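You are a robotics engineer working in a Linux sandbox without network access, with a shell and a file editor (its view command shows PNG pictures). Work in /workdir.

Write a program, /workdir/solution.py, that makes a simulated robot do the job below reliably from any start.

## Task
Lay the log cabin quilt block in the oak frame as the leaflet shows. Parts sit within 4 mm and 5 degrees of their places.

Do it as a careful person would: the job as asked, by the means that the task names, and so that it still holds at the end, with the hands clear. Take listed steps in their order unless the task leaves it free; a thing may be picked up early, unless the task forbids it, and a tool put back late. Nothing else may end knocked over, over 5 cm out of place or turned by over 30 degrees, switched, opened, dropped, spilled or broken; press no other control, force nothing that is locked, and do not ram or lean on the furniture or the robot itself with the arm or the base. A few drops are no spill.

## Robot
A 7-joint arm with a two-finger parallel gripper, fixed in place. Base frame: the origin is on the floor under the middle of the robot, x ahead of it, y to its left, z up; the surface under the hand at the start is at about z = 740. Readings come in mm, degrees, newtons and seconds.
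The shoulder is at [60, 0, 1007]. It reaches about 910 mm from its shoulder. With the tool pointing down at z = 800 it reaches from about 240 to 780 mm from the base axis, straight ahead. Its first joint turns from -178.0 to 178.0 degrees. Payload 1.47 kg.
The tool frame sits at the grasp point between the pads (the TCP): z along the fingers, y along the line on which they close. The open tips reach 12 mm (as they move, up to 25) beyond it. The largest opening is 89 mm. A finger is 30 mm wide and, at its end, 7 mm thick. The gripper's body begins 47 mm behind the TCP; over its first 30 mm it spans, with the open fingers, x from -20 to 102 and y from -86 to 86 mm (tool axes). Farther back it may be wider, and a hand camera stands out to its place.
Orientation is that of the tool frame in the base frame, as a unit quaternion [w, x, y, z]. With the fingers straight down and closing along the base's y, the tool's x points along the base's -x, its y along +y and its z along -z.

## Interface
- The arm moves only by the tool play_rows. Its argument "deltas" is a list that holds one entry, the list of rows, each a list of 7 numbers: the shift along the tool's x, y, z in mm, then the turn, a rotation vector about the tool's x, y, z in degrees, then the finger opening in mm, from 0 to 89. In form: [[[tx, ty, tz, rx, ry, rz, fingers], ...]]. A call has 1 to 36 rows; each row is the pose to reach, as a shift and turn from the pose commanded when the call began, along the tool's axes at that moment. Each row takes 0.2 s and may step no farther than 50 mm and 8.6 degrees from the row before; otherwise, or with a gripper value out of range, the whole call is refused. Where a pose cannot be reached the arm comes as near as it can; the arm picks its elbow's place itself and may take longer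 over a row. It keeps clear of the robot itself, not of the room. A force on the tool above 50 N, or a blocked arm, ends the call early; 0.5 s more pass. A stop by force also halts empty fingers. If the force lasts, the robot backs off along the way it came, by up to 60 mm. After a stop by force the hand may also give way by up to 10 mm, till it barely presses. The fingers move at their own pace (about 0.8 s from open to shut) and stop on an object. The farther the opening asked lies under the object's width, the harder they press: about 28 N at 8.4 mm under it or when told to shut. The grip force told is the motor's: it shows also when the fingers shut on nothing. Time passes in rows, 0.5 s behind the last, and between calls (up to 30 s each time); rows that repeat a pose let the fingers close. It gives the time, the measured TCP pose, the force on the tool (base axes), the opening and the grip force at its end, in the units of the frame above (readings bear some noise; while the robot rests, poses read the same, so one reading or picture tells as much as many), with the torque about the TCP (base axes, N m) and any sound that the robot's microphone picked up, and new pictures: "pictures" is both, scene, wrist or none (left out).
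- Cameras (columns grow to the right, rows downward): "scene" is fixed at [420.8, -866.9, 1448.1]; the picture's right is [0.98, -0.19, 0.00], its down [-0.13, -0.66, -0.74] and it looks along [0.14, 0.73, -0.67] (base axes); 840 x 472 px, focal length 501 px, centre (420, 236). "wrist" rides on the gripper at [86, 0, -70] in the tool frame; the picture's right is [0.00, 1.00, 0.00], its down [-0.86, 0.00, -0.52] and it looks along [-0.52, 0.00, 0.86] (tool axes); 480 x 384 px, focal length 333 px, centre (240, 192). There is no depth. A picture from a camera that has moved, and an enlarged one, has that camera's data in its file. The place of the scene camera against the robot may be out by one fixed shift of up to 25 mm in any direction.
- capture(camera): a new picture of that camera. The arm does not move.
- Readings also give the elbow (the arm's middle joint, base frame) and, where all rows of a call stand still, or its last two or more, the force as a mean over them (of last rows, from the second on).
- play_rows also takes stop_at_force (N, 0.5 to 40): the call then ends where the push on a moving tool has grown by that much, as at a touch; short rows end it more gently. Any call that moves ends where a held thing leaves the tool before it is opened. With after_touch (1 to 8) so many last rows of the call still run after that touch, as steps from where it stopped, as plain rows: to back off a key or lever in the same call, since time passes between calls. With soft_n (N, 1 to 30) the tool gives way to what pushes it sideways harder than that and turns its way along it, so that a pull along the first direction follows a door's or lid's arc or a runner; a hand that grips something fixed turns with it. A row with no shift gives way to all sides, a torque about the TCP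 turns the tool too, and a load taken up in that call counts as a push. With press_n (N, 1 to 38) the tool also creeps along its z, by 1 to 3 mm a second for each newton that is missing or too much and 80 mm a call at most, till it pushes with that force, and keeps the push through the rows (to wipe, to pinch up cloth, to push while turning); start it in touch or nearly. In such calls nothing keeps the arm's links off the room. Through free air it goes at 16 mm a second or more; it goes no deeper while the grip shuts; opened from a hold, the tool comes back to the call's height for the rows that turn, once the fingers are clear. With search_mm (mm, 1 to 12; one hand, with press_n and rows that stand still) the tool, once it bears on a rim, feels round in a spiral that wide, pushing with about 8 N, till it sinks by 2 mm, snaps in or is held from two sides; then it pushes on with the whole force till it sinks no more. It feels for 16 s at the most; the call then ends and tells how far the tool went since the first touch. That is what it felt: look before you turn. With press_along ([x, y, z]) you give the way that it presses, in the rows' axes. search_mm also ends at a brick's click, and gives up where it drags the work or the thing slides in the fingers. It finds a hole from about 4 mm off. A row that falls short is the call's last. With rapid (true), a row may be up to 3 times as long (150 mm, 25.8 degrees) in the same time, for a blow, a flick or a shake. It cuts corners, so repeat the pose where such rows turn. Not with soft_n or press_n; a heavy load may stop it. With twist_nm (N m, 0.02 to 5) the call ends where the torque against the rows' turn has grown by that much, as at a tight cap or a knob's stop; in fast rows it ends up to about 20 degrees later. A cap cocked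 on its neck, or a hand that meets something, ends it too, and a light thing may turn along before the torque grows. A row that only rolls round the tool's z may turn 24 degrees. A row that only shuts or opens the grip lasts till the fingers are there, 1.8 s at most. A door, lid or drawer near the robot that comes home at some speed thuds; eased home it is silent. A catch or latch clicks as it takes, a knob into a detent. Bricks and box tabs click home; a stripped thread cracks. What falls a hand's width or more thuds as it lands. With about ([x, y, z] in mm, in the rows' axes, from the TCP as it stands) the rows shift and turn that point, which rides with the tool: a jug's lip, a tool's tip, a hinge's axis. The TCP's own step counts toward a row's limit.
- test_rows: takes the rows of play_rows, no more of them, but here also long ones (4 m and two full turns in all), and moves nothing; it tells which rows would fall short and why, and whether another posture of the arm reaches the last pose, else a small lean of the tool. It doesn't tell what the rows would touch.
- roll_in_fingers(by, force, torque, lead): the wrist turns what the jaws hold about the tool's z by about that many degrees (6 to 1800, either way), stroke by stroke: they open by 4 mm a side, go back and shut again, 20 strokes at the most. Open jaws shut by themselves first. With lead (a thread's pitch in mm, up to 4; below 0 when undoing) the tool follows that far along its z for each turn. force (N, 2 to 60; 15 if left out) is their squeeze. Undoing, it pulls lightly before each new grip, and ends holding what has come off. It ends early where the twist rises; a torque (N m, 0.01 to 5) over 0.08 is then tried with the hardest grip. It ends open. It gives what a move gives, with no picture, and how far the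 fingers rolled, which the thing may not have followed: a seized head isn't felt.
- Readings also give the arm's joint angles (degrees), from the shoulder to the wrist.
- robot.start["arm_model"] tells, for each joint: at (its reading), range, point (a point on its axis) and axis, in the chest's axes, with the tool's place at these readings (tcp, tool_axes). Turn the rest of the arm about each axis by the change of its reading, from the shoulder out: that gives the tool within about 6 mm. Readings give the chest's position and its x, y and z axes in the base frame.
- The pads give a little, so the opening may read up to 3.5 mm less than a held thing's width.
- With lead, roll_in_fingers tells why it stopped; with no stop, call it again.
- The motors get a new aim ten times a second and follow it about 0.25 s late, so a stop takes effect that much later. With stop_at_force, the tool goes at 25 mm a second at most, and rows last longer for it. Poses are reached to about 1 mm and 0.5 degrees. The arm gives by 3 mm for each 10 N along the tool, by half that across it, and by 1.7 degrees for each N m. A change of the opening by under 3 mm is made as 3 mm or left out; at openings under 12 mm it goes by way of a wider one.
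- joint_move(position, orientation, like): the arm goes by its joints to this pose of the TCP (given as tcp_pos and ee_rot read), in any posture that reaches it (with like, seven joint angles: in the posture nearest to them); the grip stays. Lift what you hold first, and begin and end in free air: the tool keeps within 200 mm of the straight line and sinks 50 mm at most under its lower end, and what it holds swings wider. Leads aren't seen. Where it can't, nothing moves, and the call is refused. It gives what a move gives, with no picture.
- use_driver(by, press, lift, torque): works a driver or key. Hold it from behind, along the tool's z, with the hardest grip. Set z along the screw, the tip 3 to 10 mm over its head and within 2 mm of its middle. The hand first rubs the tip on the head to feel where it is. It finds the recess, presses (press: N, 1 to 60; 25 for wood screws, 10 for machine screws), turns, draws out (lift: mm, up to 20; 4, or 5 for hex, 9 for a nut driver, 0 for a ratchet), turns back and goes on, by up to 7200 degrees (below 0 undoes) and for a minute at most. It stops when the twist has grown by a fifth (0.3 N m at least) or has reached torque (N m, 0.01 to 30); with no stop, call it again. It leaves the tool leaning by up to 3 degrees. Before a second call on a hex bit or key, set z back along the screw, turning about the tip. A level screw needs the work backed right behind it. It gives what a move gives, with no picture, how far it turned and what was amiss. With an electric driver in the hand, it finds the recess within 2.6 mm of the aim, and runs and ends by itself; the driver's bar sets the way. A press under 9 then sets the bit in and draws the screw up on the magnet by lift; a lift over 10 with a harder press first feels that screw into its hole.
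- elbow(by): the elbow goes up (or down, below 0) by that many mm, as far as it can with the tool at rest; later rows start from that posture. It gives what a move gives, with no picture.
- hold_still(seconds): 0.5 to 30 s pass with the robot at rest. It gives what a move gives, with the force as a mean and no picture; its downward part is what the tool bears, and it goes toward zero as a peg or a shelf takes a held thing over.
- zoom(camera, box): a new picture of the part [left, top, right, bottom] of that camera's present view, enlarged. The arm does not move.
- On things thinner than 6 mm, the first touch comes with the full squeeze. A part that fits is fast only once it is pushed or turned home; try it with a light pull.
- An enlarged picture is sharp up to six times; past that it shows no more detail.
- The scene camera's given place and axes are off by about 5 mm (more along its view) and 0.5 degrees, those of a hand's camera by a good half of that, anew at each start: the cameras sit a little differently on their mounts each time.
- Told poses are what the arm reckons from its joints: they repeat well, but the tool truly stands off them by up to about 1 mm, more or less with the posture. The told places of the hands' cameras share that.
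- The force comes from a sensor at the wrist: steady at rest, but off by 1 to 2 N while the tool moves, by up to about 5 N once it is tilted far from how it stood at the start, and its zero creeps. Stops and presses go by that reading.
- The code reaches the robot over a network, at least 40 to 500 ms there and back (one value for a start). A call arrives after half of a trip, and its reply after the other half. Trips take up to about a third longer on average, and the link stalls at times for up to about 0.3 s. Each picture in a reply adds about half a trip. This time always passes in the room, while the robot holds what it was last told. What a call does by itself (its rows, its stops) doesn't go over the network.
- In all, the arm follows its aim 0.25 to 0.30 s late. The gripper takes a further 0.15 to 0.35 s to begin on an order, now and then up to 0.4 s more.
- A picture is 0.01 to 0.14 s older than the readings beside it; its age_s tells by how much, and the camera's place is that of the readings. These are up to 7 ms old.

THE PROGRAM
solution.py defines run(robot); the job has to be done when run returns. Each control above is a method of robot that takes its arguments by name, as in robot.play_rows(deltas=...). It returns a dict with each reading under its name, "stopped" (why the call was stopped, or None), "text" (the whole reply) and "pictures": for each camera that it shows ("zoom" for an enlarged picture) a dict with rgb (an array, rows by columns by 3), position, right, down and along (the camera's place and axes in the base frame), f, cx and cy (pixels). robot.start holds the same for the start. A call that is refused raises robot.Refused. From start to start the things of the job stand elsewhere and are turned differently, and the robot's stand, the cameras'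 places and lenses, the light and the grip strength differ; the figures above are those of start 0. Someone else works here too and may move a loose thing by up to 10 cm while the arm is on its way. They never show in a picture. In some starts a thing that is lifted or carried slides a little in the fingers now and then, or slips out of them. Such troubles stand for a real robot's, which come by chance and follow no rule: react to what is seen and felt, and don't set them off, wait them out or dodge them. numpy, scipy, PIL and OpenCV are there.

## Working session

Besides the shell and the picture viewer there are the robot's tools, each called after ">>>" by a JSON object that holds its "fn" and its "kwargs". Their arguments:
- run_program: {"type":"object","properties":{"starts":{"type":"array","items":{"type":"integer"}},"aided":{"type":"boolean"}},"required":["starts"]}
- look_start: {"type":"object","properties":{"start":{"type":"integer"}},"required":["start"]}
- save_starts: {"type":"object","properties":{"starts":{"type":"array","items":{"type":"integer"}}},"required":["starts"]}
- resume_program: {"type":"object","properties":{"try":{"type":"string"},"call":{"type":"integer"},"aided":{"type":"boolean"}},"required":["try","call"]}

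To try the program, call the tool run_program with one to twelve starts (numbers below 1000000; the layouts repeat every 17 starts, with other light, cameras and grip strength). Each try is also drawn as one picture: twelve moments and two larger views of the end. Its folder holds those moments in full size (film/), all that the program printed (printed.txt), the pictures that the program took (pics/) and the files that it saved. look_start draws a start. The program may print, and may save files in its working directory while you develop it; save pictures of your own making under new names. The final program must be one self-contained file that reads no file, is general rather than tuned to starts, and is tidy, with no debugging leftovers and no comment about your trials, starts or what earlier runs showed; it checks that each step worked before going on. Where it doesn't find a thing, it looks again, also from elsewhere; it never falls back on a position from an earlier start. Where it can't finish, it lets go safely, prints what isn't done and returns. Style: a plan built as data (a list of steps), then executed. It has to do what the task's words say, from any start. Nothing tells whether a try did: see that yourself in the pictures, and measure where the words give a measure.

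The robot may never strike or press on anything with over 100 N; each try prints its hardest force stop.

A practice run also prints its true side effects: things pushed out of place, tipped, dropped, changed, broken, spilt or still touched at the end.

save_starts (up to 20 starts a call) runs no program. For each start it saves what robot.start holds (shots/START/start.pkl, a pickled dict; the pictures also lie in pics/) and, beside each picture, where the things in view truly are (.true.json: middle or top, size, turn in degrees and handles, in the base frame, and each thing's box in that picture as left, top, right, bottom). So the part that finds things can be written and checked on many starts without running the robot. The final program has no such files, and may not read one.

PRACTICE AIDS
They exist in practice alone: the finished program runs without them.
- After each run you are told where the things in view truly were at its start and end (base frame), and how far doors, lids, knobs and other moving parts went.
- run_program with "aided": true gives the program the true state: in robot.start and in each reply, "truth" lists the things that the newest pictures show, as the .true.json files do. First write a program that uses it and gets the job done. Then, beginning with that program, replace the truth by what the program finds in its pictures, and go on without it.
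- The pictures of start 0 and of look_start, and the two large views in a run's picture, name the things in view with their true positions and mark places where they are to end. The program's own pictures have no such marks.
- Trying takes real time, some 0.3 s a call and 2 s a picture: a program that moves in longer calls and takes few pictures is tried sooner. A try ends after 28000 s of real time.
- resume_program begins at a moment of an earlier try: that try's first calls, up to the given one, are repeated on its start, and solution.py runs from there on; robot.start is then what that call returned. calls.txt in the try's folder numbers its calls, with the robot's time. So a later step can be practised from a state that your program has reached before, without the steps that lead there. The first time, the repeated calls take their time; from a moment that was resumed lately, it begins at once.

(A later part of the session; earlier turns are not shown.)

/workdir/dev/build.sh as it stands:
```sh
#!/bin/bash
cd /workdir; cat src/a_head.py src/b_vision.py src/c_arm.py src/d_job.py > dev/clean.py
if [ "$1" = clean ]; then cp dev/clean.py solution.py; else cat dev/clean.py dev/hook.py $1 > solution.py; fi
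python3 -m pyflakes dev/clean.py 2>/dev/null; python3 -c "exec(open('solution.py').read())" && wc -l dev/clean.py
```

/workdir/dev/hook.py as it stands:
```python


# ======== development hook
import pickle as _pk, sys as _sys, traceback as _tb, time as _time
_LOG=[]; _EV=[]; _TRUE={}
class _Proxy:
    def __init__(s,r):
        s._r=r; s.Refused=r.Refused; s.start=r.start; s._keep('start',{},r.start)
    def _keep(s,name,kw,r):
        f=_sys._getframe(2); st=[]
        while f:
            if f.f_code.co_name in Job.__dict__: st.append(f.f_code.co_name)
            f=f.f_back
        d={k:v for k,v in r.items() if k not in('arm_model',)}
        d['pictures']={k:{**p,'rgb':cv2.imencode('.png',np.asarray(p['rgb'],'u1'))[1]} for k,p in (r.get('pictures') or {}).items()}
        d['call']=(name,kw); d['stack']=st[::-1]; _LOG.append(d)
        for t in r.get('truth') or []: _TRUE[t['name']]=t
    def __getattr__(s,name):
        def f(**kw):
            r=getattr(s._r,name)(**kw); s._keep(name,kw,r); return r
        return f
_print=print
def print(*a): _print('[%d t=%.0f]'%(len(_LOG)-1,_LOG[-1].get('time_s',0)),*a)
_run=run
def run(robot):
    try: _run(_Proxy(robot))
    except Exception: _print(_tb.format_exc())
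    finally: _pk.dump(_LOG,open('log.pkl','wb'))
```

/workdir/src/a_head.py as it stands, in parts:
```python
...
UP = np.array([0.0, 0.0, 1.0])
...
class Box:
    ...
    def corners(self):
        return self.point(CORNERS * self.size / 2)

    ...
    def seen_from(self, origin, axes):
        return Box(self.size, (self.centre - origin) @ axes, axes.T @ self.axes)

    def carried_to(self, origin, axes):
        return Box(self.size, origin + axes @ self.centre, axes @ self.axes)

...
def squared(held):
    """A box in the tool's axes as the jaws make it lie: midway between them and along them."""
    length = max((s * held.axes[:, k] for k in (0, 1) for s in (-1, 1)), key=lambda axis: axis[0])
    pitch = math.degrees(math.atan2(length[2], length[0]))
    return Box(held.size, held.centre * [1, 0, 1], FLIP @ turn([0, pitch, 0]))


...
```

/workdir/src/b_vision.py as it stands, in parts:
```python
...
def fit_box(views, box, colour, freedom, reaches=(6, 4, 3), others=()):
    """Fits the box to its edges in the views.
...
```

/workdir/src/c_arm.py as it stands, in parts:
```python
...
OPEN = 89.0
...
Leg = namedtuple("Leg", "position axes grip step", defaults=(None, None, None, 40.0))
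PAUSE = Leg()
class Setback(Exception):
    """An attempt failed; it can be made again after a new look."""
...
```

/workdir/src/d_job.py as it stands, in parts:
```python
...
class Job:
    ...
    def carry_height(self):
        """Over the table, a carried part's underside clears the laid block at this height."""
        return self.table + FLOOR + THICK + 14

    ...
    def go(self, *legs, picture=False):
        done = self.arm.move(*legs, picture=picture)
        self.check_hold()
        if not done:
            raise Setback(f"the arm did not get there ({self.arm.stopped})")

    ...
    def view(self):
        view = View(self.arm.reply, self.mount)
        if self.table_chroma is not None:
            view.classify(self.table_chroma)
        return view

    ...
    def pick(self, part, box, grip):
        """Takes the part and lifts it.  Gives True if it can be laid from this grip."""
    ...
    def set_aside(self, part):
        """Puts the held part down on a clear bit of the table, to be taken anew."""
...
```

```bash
        legs[1:] = [leg._replace(grip=grip) for leg in legs[1:]]
        self.go(*legs, picture=picture)
        return self.view() if picture else None

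    def go(self, *legs, picture=False):
        done = self.arm.move(*legs, picture=picture)
        self.check_hold()
        if not done:
            raise Setback(f"the arm did not get there ({self.arm.stopped})")

    def feel(self, *legs, force):
        """Runs the legs till something is touched.  Gives True if it was."""
        touched = not self.arm.move(*legs, stop_at_force=force)
        self.check_hold()
        return touched

    def check_hold(self):
        if self.held:
            self.loose[self.part] = self.held.carried_to(self.arm.tcp, self.arm.axes)
            if self.arm.width < 8 or "left the tool" in (self.arm.stopped or ""):
                self.held = None
                raise Setback("it slipped out of the fingers")

    # ------------------------------------------------------------ looking

    def view(self):
        view = View(self.arm.reply, self.mount)
        if self.table_chroma is not None:
            view.classify(self.table_chroma)
        return view

    def look(self, target, distance, yaw=None, slant=0.0, roll=0.0):
        """A view of the target from that far above it; slant moves the camera forward, roll to the left."""
        axes = tool_axes(outward(target) if yaw is None else yaw, CAMERA_TILT - slant, -roll)
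        position = target - axes @ (CAMERA + distance * SIGHT)
        for _ in range(40):
            if spare_reach(position, axes) > 10 and self.room_by_leaflet(position, axes) > 20:
                break
            position = position - 10 * unit(outward(position))
        return self.travel(position, axes, OPEN, picture=True)

    def survey(self, wide):
        """Views of the table from high up."""
        if not wide:
            return [self.look(np.array([665, y, self.table]), 490, 0) for y in (-100, -390, 200)]
        rows = ((480, (380, 130, -130, -380, -600)), (760, (-560, -280, 0, 280)))
        return [self.look(np.array([x, y, self.table]), 490) for x, ys in rows for y in ys]

    def sightings(self, view, colour):
        """What lies about in this colour: for each patch the part that fits it or None, a box and a score."""
        hidden = [self.place(p) for p in self.laid if p.colour == colour] + [self.leaflet] * bool(self.leaflet)
        wanted = [p for p in PARTS if p.colour == colour and p not in self.laid]
        for blob in find_blobs(view, colour, 250, [box.grown(1.5) for box in hidden]):
            box, score, part = max(((*flat_part(blob, p, self.table), p) for p in wanted), key=lambda fit: fit[1])
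            yield part if score > 0.3 else None, box, score

    def update(self, views):
        """Notes the loose parts that the views show lying flat on the table; gives their scores."""
        best = {}
        for view, colour in itertools.product(views, {p.colour for p in PARTS if p not in self.laid}):
            for part, box, score in self.sightings(view, colour):
                if part is not None and score > best.get(part, 0):
                    best[part], self.loose[part] = score, box
        return best

    def hints(self, part):
        """Spots at which to look for the part: where it was last seen, then wherever its colour shows."""
        if part in self.loose:
            yield self.loose[part].centre
        for wide in (False, True):
            views = self.survey(wide)
            self.update(views)
            patches = [s for view in views for s in self.sightings(view, part.colour)]
            patches.sort(key=lambda s: (s[0] != part, s[0] is not None, -s[1].size[0]))
            spots = []
            for _, box, _ in patches:
                if len(spots) < 4 and all(np.linalg.norm(box.centre - spot) > 40 for spot in spots):
                    spots.append(box.centre)
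            yield from spots

    def locate(self, part, thorough):
        """Where the part lies now; one view will do for a part flat on the table, unless thorough."""
        for hint in self.hints(part):
            view = self.look(at_height(hint, self.table + THICK), 250)
            if self.update([view]).get(part, 0) > 0.8 and not thorough:
                return self.loose[part]
            spots = [box.centre for match, box, _ in self.sightings(view, part.colour) if match in (part, None)]
            box = self.study(part, min(spots or [hint], key=lambda spot: np.linalg.norm(spot - hint)))
            if box:
                self.loose[part] = box
                return box
        raise Stuck(f"the {part.name} was not found")

    def study(self, part, spot):
        """The part, lying in any way near the spot, from views from four sides; None if it isn't there."""
        spot = at_height(spot, self.table + THICK)
        sides = ((-20, 0), (0, 33), (28, 0), (0, -33))
        views = [self.look(spot, 235, slant=slant, roll=roll) for slant, roll in sides]
        others = self.obstacles(part)
        twins = [box for other, box in self.other_parts(part).items() if other.colour == part.colour]
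        box, score = tumbled_part(views, part, spot, others, twins)
        if score < 0.5:
            return None
        support = min(self.table + np.array([0, FLOOR, THICK, RIM, FLOOR + THICK]),
                      key=lambda height: abs(height + box.size[2] / 2 - box.centre[2]))
        flat = Box.flat(box.size, at_height(box.centre, support + box.size[2] / 2), box.yaw)
        flat, flat_score = fit_box(views, flat, part.colour, (2, 2, 0, 0, 0, 2), others=others)
        return flat if flat_score > score - 0.08 else box

    # ------------------------------------------------------------ getting ready

    def find_things(self):
        """Finds the frame, the leaflet and the parts, and learns how the camera sits."""
        self.arm.swing_to(np.array([630, -100, self.table + 390]), tool_axes(0, CAMERA_TILT))
        views = []
        for wide in (False, True):
            views += self.survey(wide)
            self.table_chroma = np.median(np.concatenate([v.chroma[v.clear] for v in views[:3]]), 0)
            for view in views:
                view.classify(self.table_chroma)
            (_, middle, yaw), overview = max(((find_frame(v), v) for v in views), key=lambda f: f[0][0])
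            middle, yaw, _, share = fit_frame([overview], middle, yaw, self.mount, False, (6, 3))
            if share > 0.7:
                break
        else:
            raise Stuck("the frame was not found")
        self.middle, self.yaw = middle - (RIM - FLOOR) * UP, yaw
        self.leaflet = find_leaflet(views, self.middle, self.table)
        self.measure_frame(overview)
        for view in views:
            view.remount(self.mount)
        self.leaflet = find_leaflet(views, self.middle, self.table)
        self.table_outline = table_outline(views, self.table)
        self.update(views)

    def measure_frame(self, overview):
        arm, ahead = self.arm, outward(self.middle)
        ahead += wrap(self.yaw - ahead, 90)
        close = [self.travel(self.middle + 10 * unit(yaw) + 178 * UP, tool_axes(yaw, 8), picture=True)
                 for yaw in ahead + np.array([90, 0, -90])]
        above = self.look(self.middle, 290, ahead)
        self.travel(self.middle + 55 * UP, tool_axes(ahead), grip=0)
        if not self.feel(Leg(self.middle, step=2), force=3):
            raise Stuck("the frame's floor was not felt")
        self.middle[2] = arm.tcp[2] - tip_reach(0)
        self.table = self.middle[2] - FLOOR
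        self.go(Leg(arm.tcp + 60 * UP, step=20))
        rim = self.middle + (RIM - FLOOR) * UP
        rim, yaw, self.mount, share = fit_frame([overview, above] + close, rim, self.yaw, self.mount, True,
                                                (12, 7, 4, 2.5, 2))
        self.middle = at_height(rim, self.middle[2])
        self.yaw, margin = ring_side(above, rim, yaw)
        if share < 0.7 or margin < 1.3:
            raise Stuck("the frame could not be measured")

    # ------------------------------------------------------------ picking up

    def grip_options(self, part, box):
        """Ways to set the fingers on the part, the likeliest first."""
        length, width, height = box.size
        nearest, farthest = max(0, length / 2 - IN_VIEW), max(0, length / 2 - 22)
        depths = [SHALLOW_GRIP] if part == LAST or height != THICK else [DEEP_GRIP, SHALLOW_GRIP]
        options = []
        for quarter, along, tilt, skew, spare, depth in itertools.product(
                range(0, 360, 90 if length == width else 180), {nearest, *np.arange(8 - length / 2, length / 2 - 7, 6)},
                range(-18 if box.lean > 3 else 0, 56, 9), (0, -15, 15, -30, 30), (14, 8), depths):
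            direct = (not tilt and not skew and nearest <= along <= farthest
                      and depth == depths[0] and height == THICK and box.lean < 0.1)
            cost = 0.04 * (along - nearest) if direct else 12 + 0.04 * abs(along) + 2 * (depths[0] - depth)
            cost += (tilt and 12 + 0.15 * abs(tilt)) + 0.4 * abs(skew) + (14 - spare) / 2
            options.append((cost, direct, quarter, along, tilt, skew, spare, depth))
        return sorted(options)

    def choose_grip(self, part, box):
        """The best grip that the arm reaches and the hand has room for, or None."""
        length, width, height = box.size
        near = [b for b in self.obstacles(part) if b.distance(box.centre) < length / 2 + 140]
        tip, best = tip_reach(width), None
        for cost, direct, quarter, along, tilt, skew, spare, depth in self.grip_options(part, box):
            if best and cost >= best.cost:
                break
            local = turn([0, 0, quarter + skew]) @ FLIP @ turn([0, tilt, 0])
            offset = along * unit(quarter) - local @ [-0.2 * tilt, 0, tip - 6]
            offset[2] = height / 2 - depth + abs(15 * local[2, 0]) - tip * local[2, 2]
            position, axes = box.point(offset), box.axes @ local
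            if abs(wrap(tool_angles(axes)[0] - outward(position))) > 105 or spare_reach(position, axes) < 5:
                continue
            opening = min(OPEN, (width + 30 * abs(unit(skew)[1])) / unit(skew)[0] + spare)
            room = self.room_for_hand(position, axes, opening, near)
            cost += 4 * max(0, 4.5 - room)
            if room < 0.5 or (best and cost >= best.cost):
                continue
            # Jaws that close askew swing the part round.
            swung = squared(box.seen_from(position, axes)).carried_to(position, axes)
            if not skew or is_free(swung, near):
                best = Grip(cost, position, axes, opening, direct)
        return best

    def pick(self, part, box, grip):
        """Takes the part and lifts it.  Gives True if it can be laid from this grip."""
        arm = self.arm
        away = UP - grip.axes[:, 1] * grip.axes[2, 1]
        view = self.travel(grip.position + 62 * away, grip.axes, grip=max(grip.opening, 70), picture=True)
        freedom = (2, 2, 0, 0, 0, 2) if box.lean < 0.1 else (1, 1, 0.3, 0.5, 0.3, 1)
        seen, score = fit_box([view], box, part.colour, freedom, others=self.obstacles(part))
        if score < 0.25:
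            raise Setback("it is not where it was")
        position = grip.position + seen.centre - box.centre
        self.loose[part] = seen
        self.go(Leg(position + 26 * away, grip.axes, grip.opening, 20), PAUSE, Leg(grip=grip.opening))
        if self.feel(Leg(position, grip.axes, step=4), force=4) and arm.tcp[2] > position[2] + 2:
            raise Setback("the fingers met something on the way down")
        self.go(Leg(grip=0), picture=True)
        if abs(arm.width - seen.size[1]) > 2.5:
            self.go(Leg(grip=max(grip.opening, arm.width + 6)))
            raise Setback("the fingers did not close on it")
        self.held = squared(seen.seen_from(arm.tcp, arm.axes))
        gripped = self.held.carried_to(arm.tcp, arm.axes)
        _, score = fit_box([self.view()], gripped, part.colour, (1.5, 0.7, 0.7, 0.3, 0.5, 0.5))
        self.go(Leg(arm.tcp + max(self.carry_height() - seen.corners()[:, 2].min(), 20) * UP, step=12))
        return grip.direct and (score > 0.5 or self.restaged)

    def drag(self, part, box):
        """Frees a part that the fingers cannot get at: presses on its top and slides it."""
        others = self.obstacles(part)
        flanks = grid((-15, 0, 15), (-box.size[1] / 2, box.size[1] / 2), [0])
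        moves = []
        for direction in box.yaw + np.arange(0, 360, 45):
            for distance in range(6, 81, 3):
                moved = box.shifted(distance * unit(direction))
                if not is_free(moved, others):
                    break
                points = at_height(moved.centre, self.table + FLOOR + 5) + flanks @ turn([0, 0, box.yaw]).T
                room = min(b.distance(points).min() for b in others if b.size[2] != FLOOR)
                too_far = max(0, np.linalg.norm((moved.centre - SHOULDER)[:2]) - 690)
                moves.append((min(room, 22) - 0.3 * too_far - 0.05 * distance, distance * unit(direction)))
        top = box.point([0, 0, box.size[2] / 2])
        poses = [(top - axes @ [-15 * (tilt > 0), 0, tip_reach(0)], axes) for tilt in range(0, 61, 10)
                 for axes in [tool_axes(outward(top) + (tilt == 0) * wrap(box.yaw - outward(top), 180), tilt)]]
        poses = [pose for pose in poses if spare_reach(*pose) > 5 and self.room_by_leaflet(*pose, 0) > 8]
        if not moves or not poses:
            raise Stuck(f"there is no way to get at the {part.name}")
        shift, (position, axes) = max(moves, key=lambda move: move[0])[1], poses[0]
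        self.travel(position + 35 * UP, axes, grip=0)
        self.go(Leg(grip=0))
        if self.feel(Leg(position + 9 * UP, axes, step=4), Leg(position - 8 * UP, axes, step=1.5), force=3):
            self.arm.move(PAUSE, PAUSE, Leg(self.arm.tcp + shift, step=2.5), PAUSE,
                          press_n=5, press_along=[float(v) for v in -UP @ axes])
        self.loose[part] = box.shifted(shift)
        self.go(Leg(self.arm.tcp + 35 * UP, step=12))

    # ------------------------------------------------------------ setting aside

    def free_spots(self, part):
        """Clear places on the table, nearest first, from which the part can be gripped for laying."""
        size, obstacles = self.held.size, self.obstacles(part)
        area = grid(np.linspace(-1, 1, 13) * (size[0] / 2 + 8), np.linspace(-1, 1, 5) * (size[1] / 2 + 18), [0])
        spots = []
        for radius, bearing, skew in itertools.product(range(350, 641, 20), range(-60, 61, 4), (0, -35, 35, -70, 70)):
            centre = at_height(SHOULDER + radius * unit(bearing), self.table + size[2] / 2)
            cost = np.linalg.norm(centre - self.arm.tcp) + np.linalg.norm(centre - self.middle) + 2 * abs(skew)
            spots.append((cost, centre, bearing + skew))
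        for _, centre, yaw in sorted(spots, key=lambda spot: spot[0]):
            box = Box.flat(size, centre, yaw)
            points = at_height(centre, self.table + THICK / 2) + area @ box.axes.T
            if (all(b.distance(points).min() > 10 for b in obstacles)
                    and all(cv2.pointPolygonTest(self.table_outline, (float(x), float(y)), True) > 5
                            for x, y, _ in box.corners()[::2])):
                yield box

    def set_down_poses(self, part):
        """Tool poses that put the held part on the table; one gripped by its broad faces is left to tip over."""
        obstacles = self.obstacles(part)
        for spot in self.free_spots(part):
            for roll in (TIP_OVER, -TIP_OVER) if self.held.size[1] == THICK else (0,):
                box = spot.moved([0, 0, 0, roll, 0, 0])
                box = box.shifted((self.table - box.corners()[:, 2].min()) * UP)
                position, axes = self.arm.pose_for(self.held, box)
                if (spare_reach(position, axes) > 10
                        and self.room_for_hand(position, axes, self.arm.width, obstacles) > 2):
                    yield position, axes

    def set_aside(self, part):
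        """Puts the held part down on a clear bit of the table, to be taken anew."""
        arm, refused = self.arm, []
        for position, axes in self.set_down_poses(part):
            if any(np.linalg.norm(position - other) < 50 for other in refused):
                continue
            self.travel(position + (self.carry_height() - self.table) * UP, axes)
            if not self.feel(Leg(position + 9 * UP, axes, step=5), force=3):
                self.feel(Leg(position - 8 * UP, axes, step=1.5), force=2.5)
            if arm.tcp[2] < position[2] + 12:
                if self.held.size[1] == THICK:
                    self.go(Leg(arm.tcp + 2.5 * UP))
                self.let_go(6 if self.held.size[1] == THICK else 10)
                return
            self.go(Leg(arm.tcp + 35 * UP, step=12))
            refused.append(position)
        raise Stuck(f"there is no room to put the {part.name} down")

    def let_go(self, spare, rise=45):
        arm, self.held = self.arm, None
        away = UP - arm.axes[:, 1] * arm.axes[2, 1]
        clear = arm.tcp + 14 * away / np.linalg.norm(away)
        self.go(Leg(grip=arm.width + spare))
        self.go(Leg(clear, step=7), Leg(at_height(clear, arm.tcp[2] + rise), step=12))

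    # ------------------------------------------------------------ laying

    def insert(self, part):
        """Lowers the held part into the frame: it dips its front end, feels for the wall and comes level.

        The last part has walls all round, so it dips a corner and feels for two of them.
        """
        arm, spot = self.arm, self.set_down_place(part)
        ahead, left = spot.axes[:, 0], spot.axes[:, 1]
        walls = [ahead, left] if part == LAST else [ahead]
        front, back = self.wall_height(ahead), self.wall_height(-ahead)
        dip = 5.0 if front < THICK or part == LAST else 7.0
        pitch = math.degrees(math.asin(max(0, back + 4 - front + dip) / part.length))
        slanted = spot.axes @ turn([-pitch * (part == LAST), pitch, 0])
        nose = np.array([part.length / 2, part.width / 2 * (part == LAST), dip - THICK / 2])

        def pose(point, axes):
            return arm.pose_for(self.held, Box(spot.size, point - axes @ nose, axes))

        entry = at_height(spot.point(nose), self.middle[2] + front) + (play(part) / 2 - SHORT_OF_WALL) * sum(walls)
        self.travel(*pose(at_height(entry, self.carry_height() + dip), slanted))
        self.go(Leg(*pose(entry + (dip + 6) * UP, slanted), step=8), PAUSE)
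        self.misfit = True
        dipped = pose(entry, slanted)
        if self.feel(Leg(*dipped, step=2), force=2):
            if arm.tcp[2] > dipped[0][2] + dip - 1.5:
                raise Setback("it met something over its place")
            self.go(Leg(arm.tcp + 2 * UP, slanted))
        for wall in walls:
            if not self.feel(Leg(arm.tcp + (SHORT_OF_WALL + 5) * wall, slanted, step=0.6), force=2):
                raise Setback("it did not find the wall")
            if wall is not walls[-1]:
                self.go(Leg(arm.tcp - 1.5 * wall, slanted), PAUSE)
        level = pose(self.loose[part].point(nose) - 0.4 * play(part) * walls[-1], spot.axes)
        seat = at_height(level[0], arm.pose_for(self.held, spot)[0][2])
        lowest = seat[2] - 4
        if part == LAST:
            seat[2] = lowest = self.middle[2] + THICK + 1.2 + tip_reach(part.width)
        # Rubbing on a wall stops the hand as well, so it goes on for as long as it gains depth.
        for _ in range(4):
            height = arm.tcp[2]
            legs = [Leg(*level, step=1.0)] * int(height > level[0][2] + 0.5)
            touched = self.feel(*legs, Leg(at_height(seat, lowest), level[1], step=1.2), force=3.5)
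            if not touched or arm.tcp[2] < seat[2] + 2.5 or arm.tcp[2] > height - 1.5:
                break
        if arm.tcp[2] > seat[2] + (3.5 if part == LAST else 5.5):
            raise Setback("it did not go down into its place")
        self.misfit = False
        self.let_go(8 if part == LAST else 5, 22)

    def lies_in_lane(self, part, box):
        """Whether the part lies flat on the frame's floor, so that a push brings it home."""
        place = self.place(part)
        askew = abs(wrap(box.yaw - place.yaw, 90 if part == LAST else 180))
        if box.size[2] != THICK or box.lean > 5 or askew > 12 or abs(box.centre[2] - place.centre[2]) > 2.5:
            return False
        behind = box.centre - (part.width / 2 + 19) * self.wallward(part)
        free = part == LAST or all(b.distance(behind) > 0 for b in self.obstacles(part))
        return free and abs(place.local(box.centre)[0]) < 5

    def push_home(self, part, box):
        """Pushes a strip that lies in the frame against its wall, with the shut finger tips."""
        arm, place, out = self.arm, self.place(part), self.wallward(part)
        axes = tool_axes(place.yaw)
        home = at_height(place.centre - (part.width / 2 + TIP_THICK) * out, self.middle[2] + THICK - 6 + tip_reach(0))
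        askew = 15 * abs(box.axes[:, 0] @ out) * (part != LAST)
        start = home + ((box.centre - place.centre) @ out - 4 - askew) * out
        self.travel(at_height(start, self.carry_height() + tip_reach(0) - 6), axes, grip=0)
        self.go(Leg(grip=0))
        if self.feel(Leg(start, axes, step=3), force=3):
            raise Setback("the fingers met something behind it")
        self.feel(Leg(home - 3 * out, step=3), Leg(home + 9 * out, step=0.9), force=4)
        short, back = (home - arm.tcp) @ out, arm.tcp - 6 * out
        self.go(Leg(back, step=3), PAUSE, PAUSE, Leg(back + 25 * UP, step=12))
        if not -5 < short < 2.5:
            raise Setback("the push did not end at the wall")

    def press_home(self, part):
        """Presses the last part down till it is level with the others."""
        place = self.place(part)
        home = place.centre + (THICK / 2 + tip_reach(0)) * UP
        self.travel(home + 18 * UP, tool_axes(place.yaw), grip=0)
        self.go(Leg(grip=0))
        self.feel(Leg(home - 4 * UP, step=1.5), force=5)
        proud = self.arm.tcp[2] - home[2]
        self.go(Leg(home + 30 * UP, step=12))
        if abs(proud) > 2:
            raise Setback("it does not lie level with the others")

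    def firm_up(self):
        """Pushes the innermost strips against their walls again."""
        self.misfit = False
        for part in self.laid[-4:]:
            self.push_home(part, self.place(part).shifted(-10 * self.wallward(part)))

    def is_home(self, part, box):
        place = self.place(part)
        return all(np.linalg.norm(box.corners() - corner, axis=1).min() < IN_PLACE for corner in place.corners())

    def seen_home(self, part, views):
        place = self.place(part)
        guesses = [place.moved([along, 0, 0, 0, 0, 0]) for along in (0, -1.5, 1.5)]
        box, score = best_fit(views, guesses, part.colour, (1.5, 1.5, 2, 1, 2, 1.5), self.obstacles(part))
        return score > 0.6 and self.is_home(part, box)

    def confirm(self, part):
        place = self.place(part)
        self.loose[part] = place
        views = [self.look(place.centre, 215, place.yaw, 8, roll) for roll in (-22, 22)]
        if not self.seen_home(part, views):
            box = self.study(part, place.centre)
            if not box or not self.is_home(part, box):
                raise Setback("it is not seen in its place")

    def attempt(self, part, thorough):
        """One step nearer to having the part laid.  Gives True once it is."""
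        box = self.locate(part, thorough)
        if not self.lies_in_lane(part, box):
            if self.misfit and box.centre[2] < self.table + FLOOR:
                self.firm_up()
                return False
            grip = self.choose_grip(part, box)
            if grip is None:
                self.drag(part, box)
                return False
            if not self.pick(part, box, grip):
                self.set_aside(part)
                self.restaged = True
                return False
            self.insert(part)
            box = self.set_down_place(part)
        if part == LAST:
            self.press_home(part)
        else:
            self.push_home(part, box)
        self.confirm(part)
        return True

    def back_off(self):
        """Up out of the way, with nothing in the hand."""
        arm = self.arm
        self.go(Leg(at_height(arm.tcp, max(arm.tcp[2], self.carry_height() + 32)), step=10))
        if self.held:
            self.set_aside(self.part)

    def lay(self, part):
        self.part, self.misfit, self.restaged, failed = part, False, False, False
        for _ in range(ATTEMPTS):
            try:
                if failed:
                    self.back_off()
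                if self.attempt(part, thorough=failed):
                    self.laid.append(part)
                    del self.loose[part]
                    return
                failed = False
            except Setback as setback:
                print(f"{part.name}: {setback}; trying again")
                failed = True
        raise Stuck(f"the {part.name} could not be laid")

    def check_block(self):
        views = [self.look(self.middle + THICK * UP, 290, slant=10, roll=roll) for roll in (-15, 15)]
        wrong = [part.name for part in PARTS if not self.seen_home(part, views)]
        if wrong:
            raise Stuck("not seen in place: " + ", ".join(wrong))

    def give_up(self):
        """Leaves the hand empty and clear of everything."""
        for _ in range(2):
            with contextlib.suppress(Setback, Stuck):
                self.back_off()
                return
        with contextlib.suppress(Setback):
            if self.held:
                self.feel(Leg(at_height(self.arm.tcp, self.table + 20), step=3), force=2.5)
                self.let_go(8)


def run(robot):
    job = Job(robot)
    plan = [("find the frame and the parts", job.find_things, ())]
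    plan += [(f"lay the {part.name}", job.lay, (part,)) for part in PARTS]
    plan += [("check the block", job.check_block, ())]
    for done, (_, step, arguments) in enumerate(plan):
        try:
            step(*arguments)
        except (Stuck, Setback, robot.Refused) as trouble:
            print(f"Stopped: {trouble}. Not done: " + "; ".join(title for title, _, _ in plan[done:]))
            job.give_up()
            return
    print("The block is laid.")
EOF
python3 - <<'EOF'
def sub(fn,a,b,cnt=1):
    s=open(fn).read(); assert s.count(a)>=1,(fn,a); open(fn,'w').write(s.replace(a,b,cnt))
import os; os.chdir('/workdir')
sub('src/a_head.py','import itertools','import contextlib\nimport itertools')
sub('src/a_head.py','def part_size(part):','''def is_free(box, others):
    """Whether the box is clear of the others, but for resting on them or brushing them."""
    points = box.point(grid(np.linspace(-1, 1, 15), (-1, 0, 1), (-0.7, 1)) * (box.size / 2 - 1.5))
    return all(other.distance(points).min() > -0.5 for other in others)


def part_size(part):''')
sub('src/c_arm.py','''CAMERA_TILT = 31.0      # with this tilt of the tool the camera looks straight down
''','''CAMERA_TILT = 31.0      # with this tilt of the tool the camera looks straight down
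SIGHT = turn([0, -CAMERA_TILT, 0]) @ UP
''')
sub('src/c_arm.py','''    def feel(self, *legs, force):
        """Runs the legs till something is touched.  Gives True if it was."""
        return not self.move(*legs, stop_at_force=force)

''','')
sub('src/d_job.py','''        return self.middle[2] + THICK + 14''','''        """Over the table, a carried part's underside clears the laid block at this height."""
        return self.table + FLOOR + THICK + 14''')
EOF
dev/build.sh && python3 -c "
exec(open('dev/clean.py').read())
print(SIGHT); 
for r in (20,-20):
    a=tool_axes(0,31,-r); print(r,(-(a@(235*SIGHT))).round())
a=tool_axes(0,31-28); print((-(a@(235*SIGHT))).round())
R=turn([-10,10,0]); print(R@[20,20,-8],R@[20,-20,-8],R@[-20,20,-8])"
```

```text
1301 dev/clean.py
[-0.51503807  0.          0.8571673 ]
20 [  6.  69. 225.]
-20 [  6. -69. 225.]
[110.  -0. 207.]
[ 18.01172296  18.01172296 -14.66818572] [ 18.61787101 -21.38212899  -7.75754078] [-21.38212899  18.61787101  -7.75754078]
```

```bash
cd /workdir && python3 - <<'EOF'
def sub(fn,a,b,cnt=1):
    s=open(fn).read(); assert s.count(a)>=1,(fn,a); open(fn,'w').write(s.replace(a,b,cnt))
D='src/d_job.py'
sub(D,'''    def pick(self, part, box, grip):
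        """Takes the part and lifts it.  Gives True if it can be laid from this grip."""
''','''    def pick(self, part, box, grip, check_end):
        """Takes the part and lifts it; with check_end only if its end shows where it was measured."""
''')
sub(D,'''        self.go(Leg(grip=0), picture=True)
        if abs(arm.width - seen.size[1]) > 2.5:
            self.go(Leg(grip=max(grip.opening, arm.width + 6)))
            raise Setback("the fingers did not close on it")
        self.held = squared(seen.seen_from(arm.tcp, arm.axes))
        gripped = self.held.carried_to(arm.tcp, arm.axes)
        _, score = fit_box([self.view()], gripped, part.colour, (1.5, 0.7, 0.7, 0.3, 0.5, 0.5))
        self.go(Leg(arm.tcp + max(self.carry_height() - seen.corners()[:, 2].min(), 20) * UP, step=12))
        return grip.direct and (score > 0.5 or self.restaged)
''','''        self.go(Leg(grip=0), PAUSE, picture=check_end)
        held = squared(seen.seen_from(arm.tcp, arm.axes))
        gripped = abs(arm.width - seen.size[1]) < 2.5
        if gripped and check_end:
            expected = held.carried_to(arm.tcp, arm.axes)
            gripped = fit_box([self.view()], expected, part.colour, (1.5, 0.7, 0.7, 0.3, 0.5, 0.5))[1] > 0.5
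        if not gripped:
            self.go(Leg(grip=min(OPEN, max(grip.opening, arm.width + 6))))
            raise Setback("the fingers did not close on it as planned")
        self.held = held
        self.go(Leg(arm.tcp + max(self.carry_height() - seen.corners()[:, 2].min(), 20) * UP, step=12))
''')
sub(D,'''            if not self.pick(part, box, grip):
                self.set_aside(part)
                self.restaged = True
                return False
''','''            self.pick(part, box, grip, check_end=grip.direct and not thorough)
            if not grip.direct:
                self.set_aside(part)
                return False
''')
sub(D,"self.part, self.misfit, self.restaged, failed = part, False, False, False","self.part, self.misfit, failed = part, False, False")
# hook: pictures after held moves in aided runs, and test drops
sub('dev/hook.py','''            r=getattr(s._r,name)(**kw); s._keep(name,kw,r); return r''','''            r=_inject(s,name,kw) if _inject else None
            if r is None: r=getattr(s._r,name)(**kw)
            s._keep(name,kw,r); return r''')
sub('dev/hook.py','_LOG=[]; _EV=[]; _TRUE={}','_LOG=[]; _EV=[]; _TRUE={}; _inject=None')
EOF
cat > dev/heldpics.py <<'EOF'

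def _inject(s,name,kw):
    l=_LOG[-1]
    if name=='play_rows' and 12<l['grip_width']<43 and l['finger_force']>15 and kw['deltas'][0][-1][6]==0:
        f=_sys._getframe(2); st=[]
        while f: st.append(f.f_code.co_name); f=f.f_back
        if 'travel' in st or ('feel' in st and kw.get('stop_at_force')==3.5): kw['pictures']='wrist'
EOF
dev/build.sh dev/heldpics.py
```

```text
1303 dev/clean.py
```

>>> {"fn": "run_program", "kwargs": {"starts": [0,5,6,8], "aided": true}}

```text
start 0: the program ran to its end; ended at 580 s after 219 calls; force stops 0; side effects: none; picture: runs/011_start0/film.png
truly, at the start (base frame, mm): red square middle [546.0, -507.0, 748.0], turned 26.0 degrees; short yellow strip middle [549.0, 207.0, 748.0], turned 6.0 degrees; long yellow strip middle [573.0, -444.0, 748.0], turned -12.0 degrees; short teal strip middle [545.0, 76.0, 748.0], turned 25.0 degrees; long teal strip middle [692.0, -273.0, 748.0], turned 24.0 degrees; short white strip middle [881.0, 185.0, 748.0], turned -8.0 degrees; long white strip middle [700.0, 137.0, 748.0], turned 0.0 degrees; short green strip middle [596.0, 322.0, 748.0], turned 22.0 degrees; long green strip middle [737.0, -345.0, 748.0], turned -3.0 degrees; short pink strip middle [503.0, -332.0, 748.0], turned -1.0 degrees; long pink strip middle [669.0, -394.0, 748.0], turned -2.0 degrees; short blue strip middle [556.0, 141.0, 748.0], turned -8.0 degrees; long blue strip middle [742.0, 249.0, 748.0], turned 0.0 degrees; short orange strip middle [548.0, -277.0, 748.0], turned -12.0 degrees; long orange strip middle [715.0, 61.0, 748.0], turned 15.0 degrees; oak frame middle [648.0, -100.0, 750.0], turned -90.0 degrees
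truly, at the end (base frame, mm): red square middle [546.0, -507.0, 748.0], turned 26.0 degrees; short yellow strip middle [549.0, 207.0, 748.0], turned 6.0 degrees; long yellow strip middle [573.0, -444.0, 748.0], turned -12.0 degrees; short teal strip middle [545.0, 76.0, 748.0], turned 25.0 degrees; long teal strip middle [692.0, -273.0, 748.0], turned 24.0 degrees; short white strip middle [881.0, 185.0, 748.0], turned -8.0 degrees; long green strip middle [737.0, -345.0, 748.0], turned -3.0 degrees; short pink strip middle [503.0, -332.0, 748.0], turned -1.0 degrees; long pink strip middle [669.0, -394.0, 748.0], turned -2.0 degrees; short blue strip middle [556.0, 141.0, 748.0], turned -8.0 degrees; short orange strip middle [620.0, -160.0, 760.0], turned 0.0 degrees; long orange strip middle [711.0, -99.0, 760.0], turned -90.0 degrees; oak frame middle [648.0, -100.0, 750.0], turned -90.0 degrees; leaflet middle [948.0, -139.0, 873.0], turned -86.0 degrees
[53 t=163] short orange strip: the fingers met something behind it; trying again
[64 t=193] short orange strip: the push did not end at the wall; trying again
[75 t=221] short orange strip: the push did not end at the wall; trying again
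[86 t=248] short orange strip: the push did not end at the wall; trying again
[97 t=276] short orange strip: the push did not end at the wall; trying again
[108 t=303] short orange strip: the push did not end at the wall; trying again
[119 t=331] short orange strip: the push did not end at the wall; trying again
[130 t=359] short orange strip: the push did not end at the wall; trying again
[141 t=386] short orange strip: the push did not end at the wall; trying again
[152 t=413] short orange strip: the push did not end at the wall; trying again
[163 t=441] short orange strip: the push did not end at the wall; trying again
[174 t=469] short orange strip: the push did not end at the wall; trying again
[185 t=497] short orange strip: the push did not end at the wall; trying again
[196 t=525] short orange strip: the push did not end at the wall; trying again
[207 t=552] short orange strip: the push did not end at the wall; trying again
[218 t=579] short orange strip: the push did not end at the wall; trying again
[218 t=579] Stopped: the short orange strip could not be laid. Not done: lay the short orange strip; lay the long blue strip; lay the short blue strip; lay the long pink strip; lay the short pink strip; lay the long green strip; lay the short green strip; lay the long white strip; lay the short white strip; lay the long teal strip; lay the short teal strip; lay the long yellow strip; lay the short yellow strip; lay the red square; check the block

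start 5: the program ran to its end; ended at 166 s after 56 calls; force stops 0; side effects: none; picture: runs/011_start5/film.png
truly, at the start (base frame, mm): red square middle [463.0, -484.0, 748.0], turned -19.0 degrees; short yellow strip middle [408.0, 116.0, 748.0], turned 33.0 degrees; long yellow strip middle [469.0, -411.0, 748.0], turned -10.0 degrees; short teal strip middle [452.0, -10.0, 748.0], turned 39.0 degrees; long teal strip middle [742.0, -259.0, 748.0], turned -4.0 degrees; short white strip middle [674.0, 333.0, 748.0], turned 36.0 degrees; long white strip middle [769.0, 152.0, 748.0], turned 1.0 degrees; short green strip middle [490.0, 284.0, 748.0], turned 18.0 degrees; long green strip middle [724.0, -365.0, 748.0], turned 2.0 degrees; short pink strip middle [486.0, -331.0, 748.0], turned 35.0 degrees; long pink strip middle [747.0, -431.0, 748.0], turned -15.0 degrees; short blue strip middle [590.0, 160.0, 748.0], turned 3.0 degrees; long blue strip middle [715.0, 210.0, 748.0], turned -7.0 degrees; short orange strip middle [529.0, -256.0, 748.0], turned 0.0 degrees; long orange strip middle [718.0, 110.0, 748.0], turned 3.0 degrees; oak frame middle [648.0, -100.0, 750.0], turned -90.0 degrees
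truly, at the end (base frame, mm): red square middle [463.0, -484.0, 748.0], turned -19.0 degrees; short yellow strip middle [408.0, 116.0, 748.0], turned 33.0 degrees; long yellow strip middle [469.0, -411.0, 748.0], turned -10.0 degrees; short teal strip middle [452.0, -10.0, 748.0], turned 39.0 degrees; long teal strip middle [742.0, -259.0, 748.0], turned -4.0 degrees; long white strip middle [769.0, 152.0, 748.0], turned 1.0 degrees; short green strip middle [490.0, 284.0, 748.0], turned 18.0 degrees; long green strip middle [724.0, -365.0, 748.0], turned 2.0 degrees; short pink strip middle [486.0, -331.0, 748.0], turned 35.0 degrees; long pink strip middle [747.0, -431.0, 748.0], turned -15.0 degrees; short blue strip middle [590.0, 160.0, 748.0], turned 3.0 degrees; long blue strip middle [715.0, 210.0, 748.0], turned -7.0 degrees; short orange strip middle [529.0, -256.0, 748.0], turned 0.0 degrees; long orange strip middle [678.0, -100.0, 762.0], turned -86.0 degrees; oak frame middle [648.0, -100.0, 750.0], turned -90.0 degrees; leaflet middle [947.0, -110.0, 873.0], turned -91.0 degrees
[37 t=118] long orange strip: it is not seen in its place; trying again
Traceback (most recent call last):
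  File "solution.py", line 1331, in run
    try: _run(_Proxy(robot))
         ~~~~^^^^^^^^^^^^^^^
  File "solution.py", line 1298, in run
    step(*arguments)
    ~~~~^^^^^^^^^^^^
  File "solution.py", line 1263, in lay
    if self.attempt(part, thorough=failed):
       ~~~~~~~~~~~~^^^^^^^^^^^^^^^^^^^^^^^
  File "solution.py", line 1237, in attempt
    self.pick(part, box, grip, check_end=grip.direct and not thorough)
    ~~~~~~~~~^^^^^^^^^^^^^^^^^^^^^^^^^^^^^^^^^^^^^^^^^^^^^^^^^^^^^^^^^
  File "solution.py", line 1015, in pick
    self.go(Leg(grip=0), PAUSE, picture=check_end)
    ~~~~~~~^^^^^^^^^^^^^^^^^^^^^^^^^^^^^^^^^^^^^^^
  File "solution.py", line 808, in go
    done = self.arm.move(*legs, picture=picture)
  File "solution.py", line 663, in move
    for leg in legs + (PAUSE,) * picture:
                      ~~~~~~~~~^~~~~~~~~
TypeError: can't multiply sequence by non-int of type 'numpy.bool'

start 6: the program ran to its end; ended at 124 s after 49 calls; force stops 0; side effects: none; picture: runs/011_start6/film.png
truly, at the start (base frame, mm): red square middle [478.0, -482.0, 748.0], turned 6.0 degrees; short yellow strip middle [557.0, 229.0, 748.0], turned 23.0 degrees; long yellow strip middle [422.0, -308.0, 748.0], turned -27.0 degrees; short teal strip middle [544.0, 84.0, 748.0], turned -1.0 degrees; long teal strip middle [751.0, -307.0, 748.0], turned -11.0 degrees; short white strip middle [754.0, 264.0, 748.0], turned -10.0 degrees; long white strip middle [700.0, 157.0, 748.0], turned -14.0 degrees; short green strip middle [570.0, 324.0, 748.0], turned -26.0 degrees; long green strip middle [807.0, -355.0, 748.0], turned -1.0 degrees; short pink strip middle [607.0, -357.0, 748.0], turned -1.0 degrees; long pink strip middle [703.0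, -399.0, 748.0], turned -1.0 degrees; short blue strip middle [548.0, 143.0, 748.0], turned 2.0 degrees; long blue strip middle [689.0, 214.0, 748.0], turned 5.0 degrees; short orange strip middle [593.0, -301.0, 748.0], turned -3.0 degrees; long orange strip middle [699.0, 70.0, 748.0], turned 10.0 degrees; oak frame middle [648.0, -100.0, 750.0], turned -90.0 degrees
truly, at the end (base frame, mm): red square middle [478.0, -482.0, 748.0], turned 6.0 degrees; long yellow strip middle [422.0, -308.0, 748.0], turned -27.0 degrees; long teal strip middle [751.0, -307.0, 748.0], turned -11.0 degrees; short white strip middle [754.0, 264.0, 748.0], turned -10.0 degrees; long white strip middle [700.0, 157.0, 748.0], turned -14.0 degrees; short green strip middle [570.0, 324.0, 748.0], turned -26.0 degrees; long green strip middle [807.0, -355.0, 748.0], turned -1.0 degrees; short pink strip middle [607.0, -357.0, 748.0], turned -1.0 degrees; long pink strip middle [703.0, -399.0, 748.0], turned -1.0 degrees; long blue strip middle [689.0, 214.0, 748.0], turned 5.0 degrees; short orange strip middle [593.0, -301.0, 748.0], turned -3.0 degrees; long orange strip middle [465.0, -147.0, 748.0], turned -90.0 degrees; oak frame middle [648.0, -100.0, 750.0], turned -90.0 degrees
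[20 t=58] long orange strip: it met something over its place; trying again
[42 t=112] Stopped: row 1 steps farther than a row can; nothing moved. Not done: lay the long orange strip; lay the short orange strip; lay the long blue strip; lay the short blue strip; lay the long pink strip; lay the short pink strip; lay the long green strip; lay the short green strip; lay the long white strip; lay the short white strip; lay the long teal strip; lay the short teal strip; lay the long yellow strip; lay the short yellow strip; lay the red square; check the block

start 8: the program ran to its end; ended at 73 s after 27 calls; force stops 0; side effects: quilt is still touched; picture: runs/011_start8/film.png
truly, at the start (base frame, mm): red square middle [523.0, -492.0, 748.0], turned -13.0 degrees; short yellow strip middle [511.0, 171.0, 748.0], turned -3.0 degrees; long yellow strip middle [657.0, -405.0, 748.0], turned 32.0 degrees; short teal strip middle [636.0, 148.0, 748.0], turned 22.0 degrees; long teal strip middle [760.0, -254.0, 748.0], turned 19.0 degrees; short white strip middle [622.0, 334.0, 748.0], turned 38.0 degrees; long white strip middle [756.0, 137.0, 748.0], turned 11.0 degrees; short green strip middle [439.0, 242.0, 748.0], turned -2.0 degrees; long green strip middle [738.0, -331.0, 748.0], turned 6.0 degrees; short pink strip middle [524.0, -348.0, 748.0], turned -9.0 degrees; long pink strip middle [779.0, -439.0, 748.0], turned 35.0 degrees; short blue strip middle [505.0, 132.0, 748.0], turned -2.0 degrees; long blue strip middle [669.0, 243.0, 748.0], turned 4.0 degrees; short orange strip middle [563.0, -289.0, 748.0], turned 6.0 degrees; long orange strip middle [707.0, 75.0, 748.0], turned 10.0 degrees
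truly, at the end (base frame, mm): red square middle [523.0, -492.0, 748.0], turned -13.0 degrees; short yellow strip middle [511.0, 171.0, 748.0], turned -3.0 degrees; long yellow strip middle [657.0, -405.0, 748.0], turned 32.0 degrees; short teal strip middle [636.0, 148.0, 748.0], turned 22.0 degrees; short white strip middle [622.0, 334.0, 748.0], turned 38.0 degrees; long white strip middle [756.0, 137.0, 748.0], turned 11.0 degrees; short green strip middle [439.0, 242.0, 748.0], turned -2.0 degrees; long green strip middle [738.0, -331.0, 748.0], turned 6.0 degrees; long pink strip middle [779.0, -439.0, 748.0], turned 35.0 degrees; short blue strip middle [505.0, 132.0, 748.0], turned -2.0 degrees; long blue strip middle [669.0, 243.0, 748.0], turned 4.0 degrees; short orange strip middle [563.0, -289.0, 748.0], turned 6.0 degrees; long orange strip middle [666.0, -102.0, 795.0], turned -91.0 degrees; oak frame middle [648.0, -100.0, 750.0], turned -90.0 degrees; leaflet middle [918.0, -131.0, 873.0], turned -89.0 degrees
rough=failed):
       ~~~~~~~~~~~~^^^^^^^^^^^^^^^^^^^^^^^
  File "solution.py", line 1241, in attempt
    self.insert(part)
    ~~~~~~~~~~~^^^^^^
  File "solution.py", line 1141, in insert
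    if not self.feel(Leg(arm.tcp + (SHORT_OF_WALL + 5) * wall, slanted, step=0.6), force=2):
           ~~~~~~~~~^^^^^^^^^^^^^^^^^^^^^^^^^^^^^^^^^^^^^^^^^^^^^^^^^^^^^^^^^^^^^^^^^^^^^^^
  File "solution.py", line 815, in feel
    touched = not self.arm.move(*legs, stop_at_force=force)
                  ~~~~~~~~~~~~~^^^^^^^^^^^^^^^^^^^^^^^^^^^^
  File "solution.py", line 678, in move
    self.note(self.robot.play_rows(deltas=[rows], pictures=wanted, **options))
              ~~~~~~~~~~~~~~~~~~~~^^^^^^^^^^^^^^^^^^^^^^^^^^^^^^^^^^^^^^^^^^^
  File "solution.py", line 1324, in f
    if r is None: r=getattr(s._r,name)(**kw)
                    ~~~~~~~~~~~~~~~~~~^^^^^^
           ~~~~~~~~~~~~^^
Refused: row 1 steps farther than a row can; nothing moved

During handling of the above exception, another exception occurred:

Traceback (most recent call last):
  File "solution.py", line 1331, in run
    try: _run(_Proxy(robot))
         ~~~~^^^^^^^^^^^^^^^
  File "solution.py", line 1301, in run
    job.give_up()
    ~~~~~~~~~~~^^
  File "solution.py", line 1283, in give_up
    self.back_off()
    ~~~~~~~~~~~~~^^
  File "solution.py", line 1255, in back_off
    self.set_aside(self.part)
    ~~~~~~~~~~~~~~^^^^^^^^^^^
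  File "solution.py", line 1094, in set_aside
    if not self.feel(Leg(position + 9 * UP, axes, step=5), force=3):
           ~~~~~~~~~^^^^^^^^^^^^^^^^^^^^^^^^^^^^^^^^^^^^^^^^^^^^^^^
  File "solution.py", line 815, in feel
    touched = not self.arm.move(*legs, stop_at_force=force)
                  ~~~~~~~~~~~~~^^^^^^^^^^^^^^^^^^^^^^^^^^^^
  File "solution.py", line 678, in move
    self.note(self.robot.play_rows(deltas=[rows], pictures=wanted, **options))
              ~~~~~~~~~~~~~~~~~~~~^^^^^^^^^^^^^^^^^^^^^^^^^^^^^^^^^^^^^^^^^^^
  File "solution.py", line 1324, in f
    if r is None: r=getattr(s._r,name)(**kw)
                    ~~~~~~~~~~~~~~~~~~^^^^^^
Refused: row 1 steps farther than a row can; nothing moved
```

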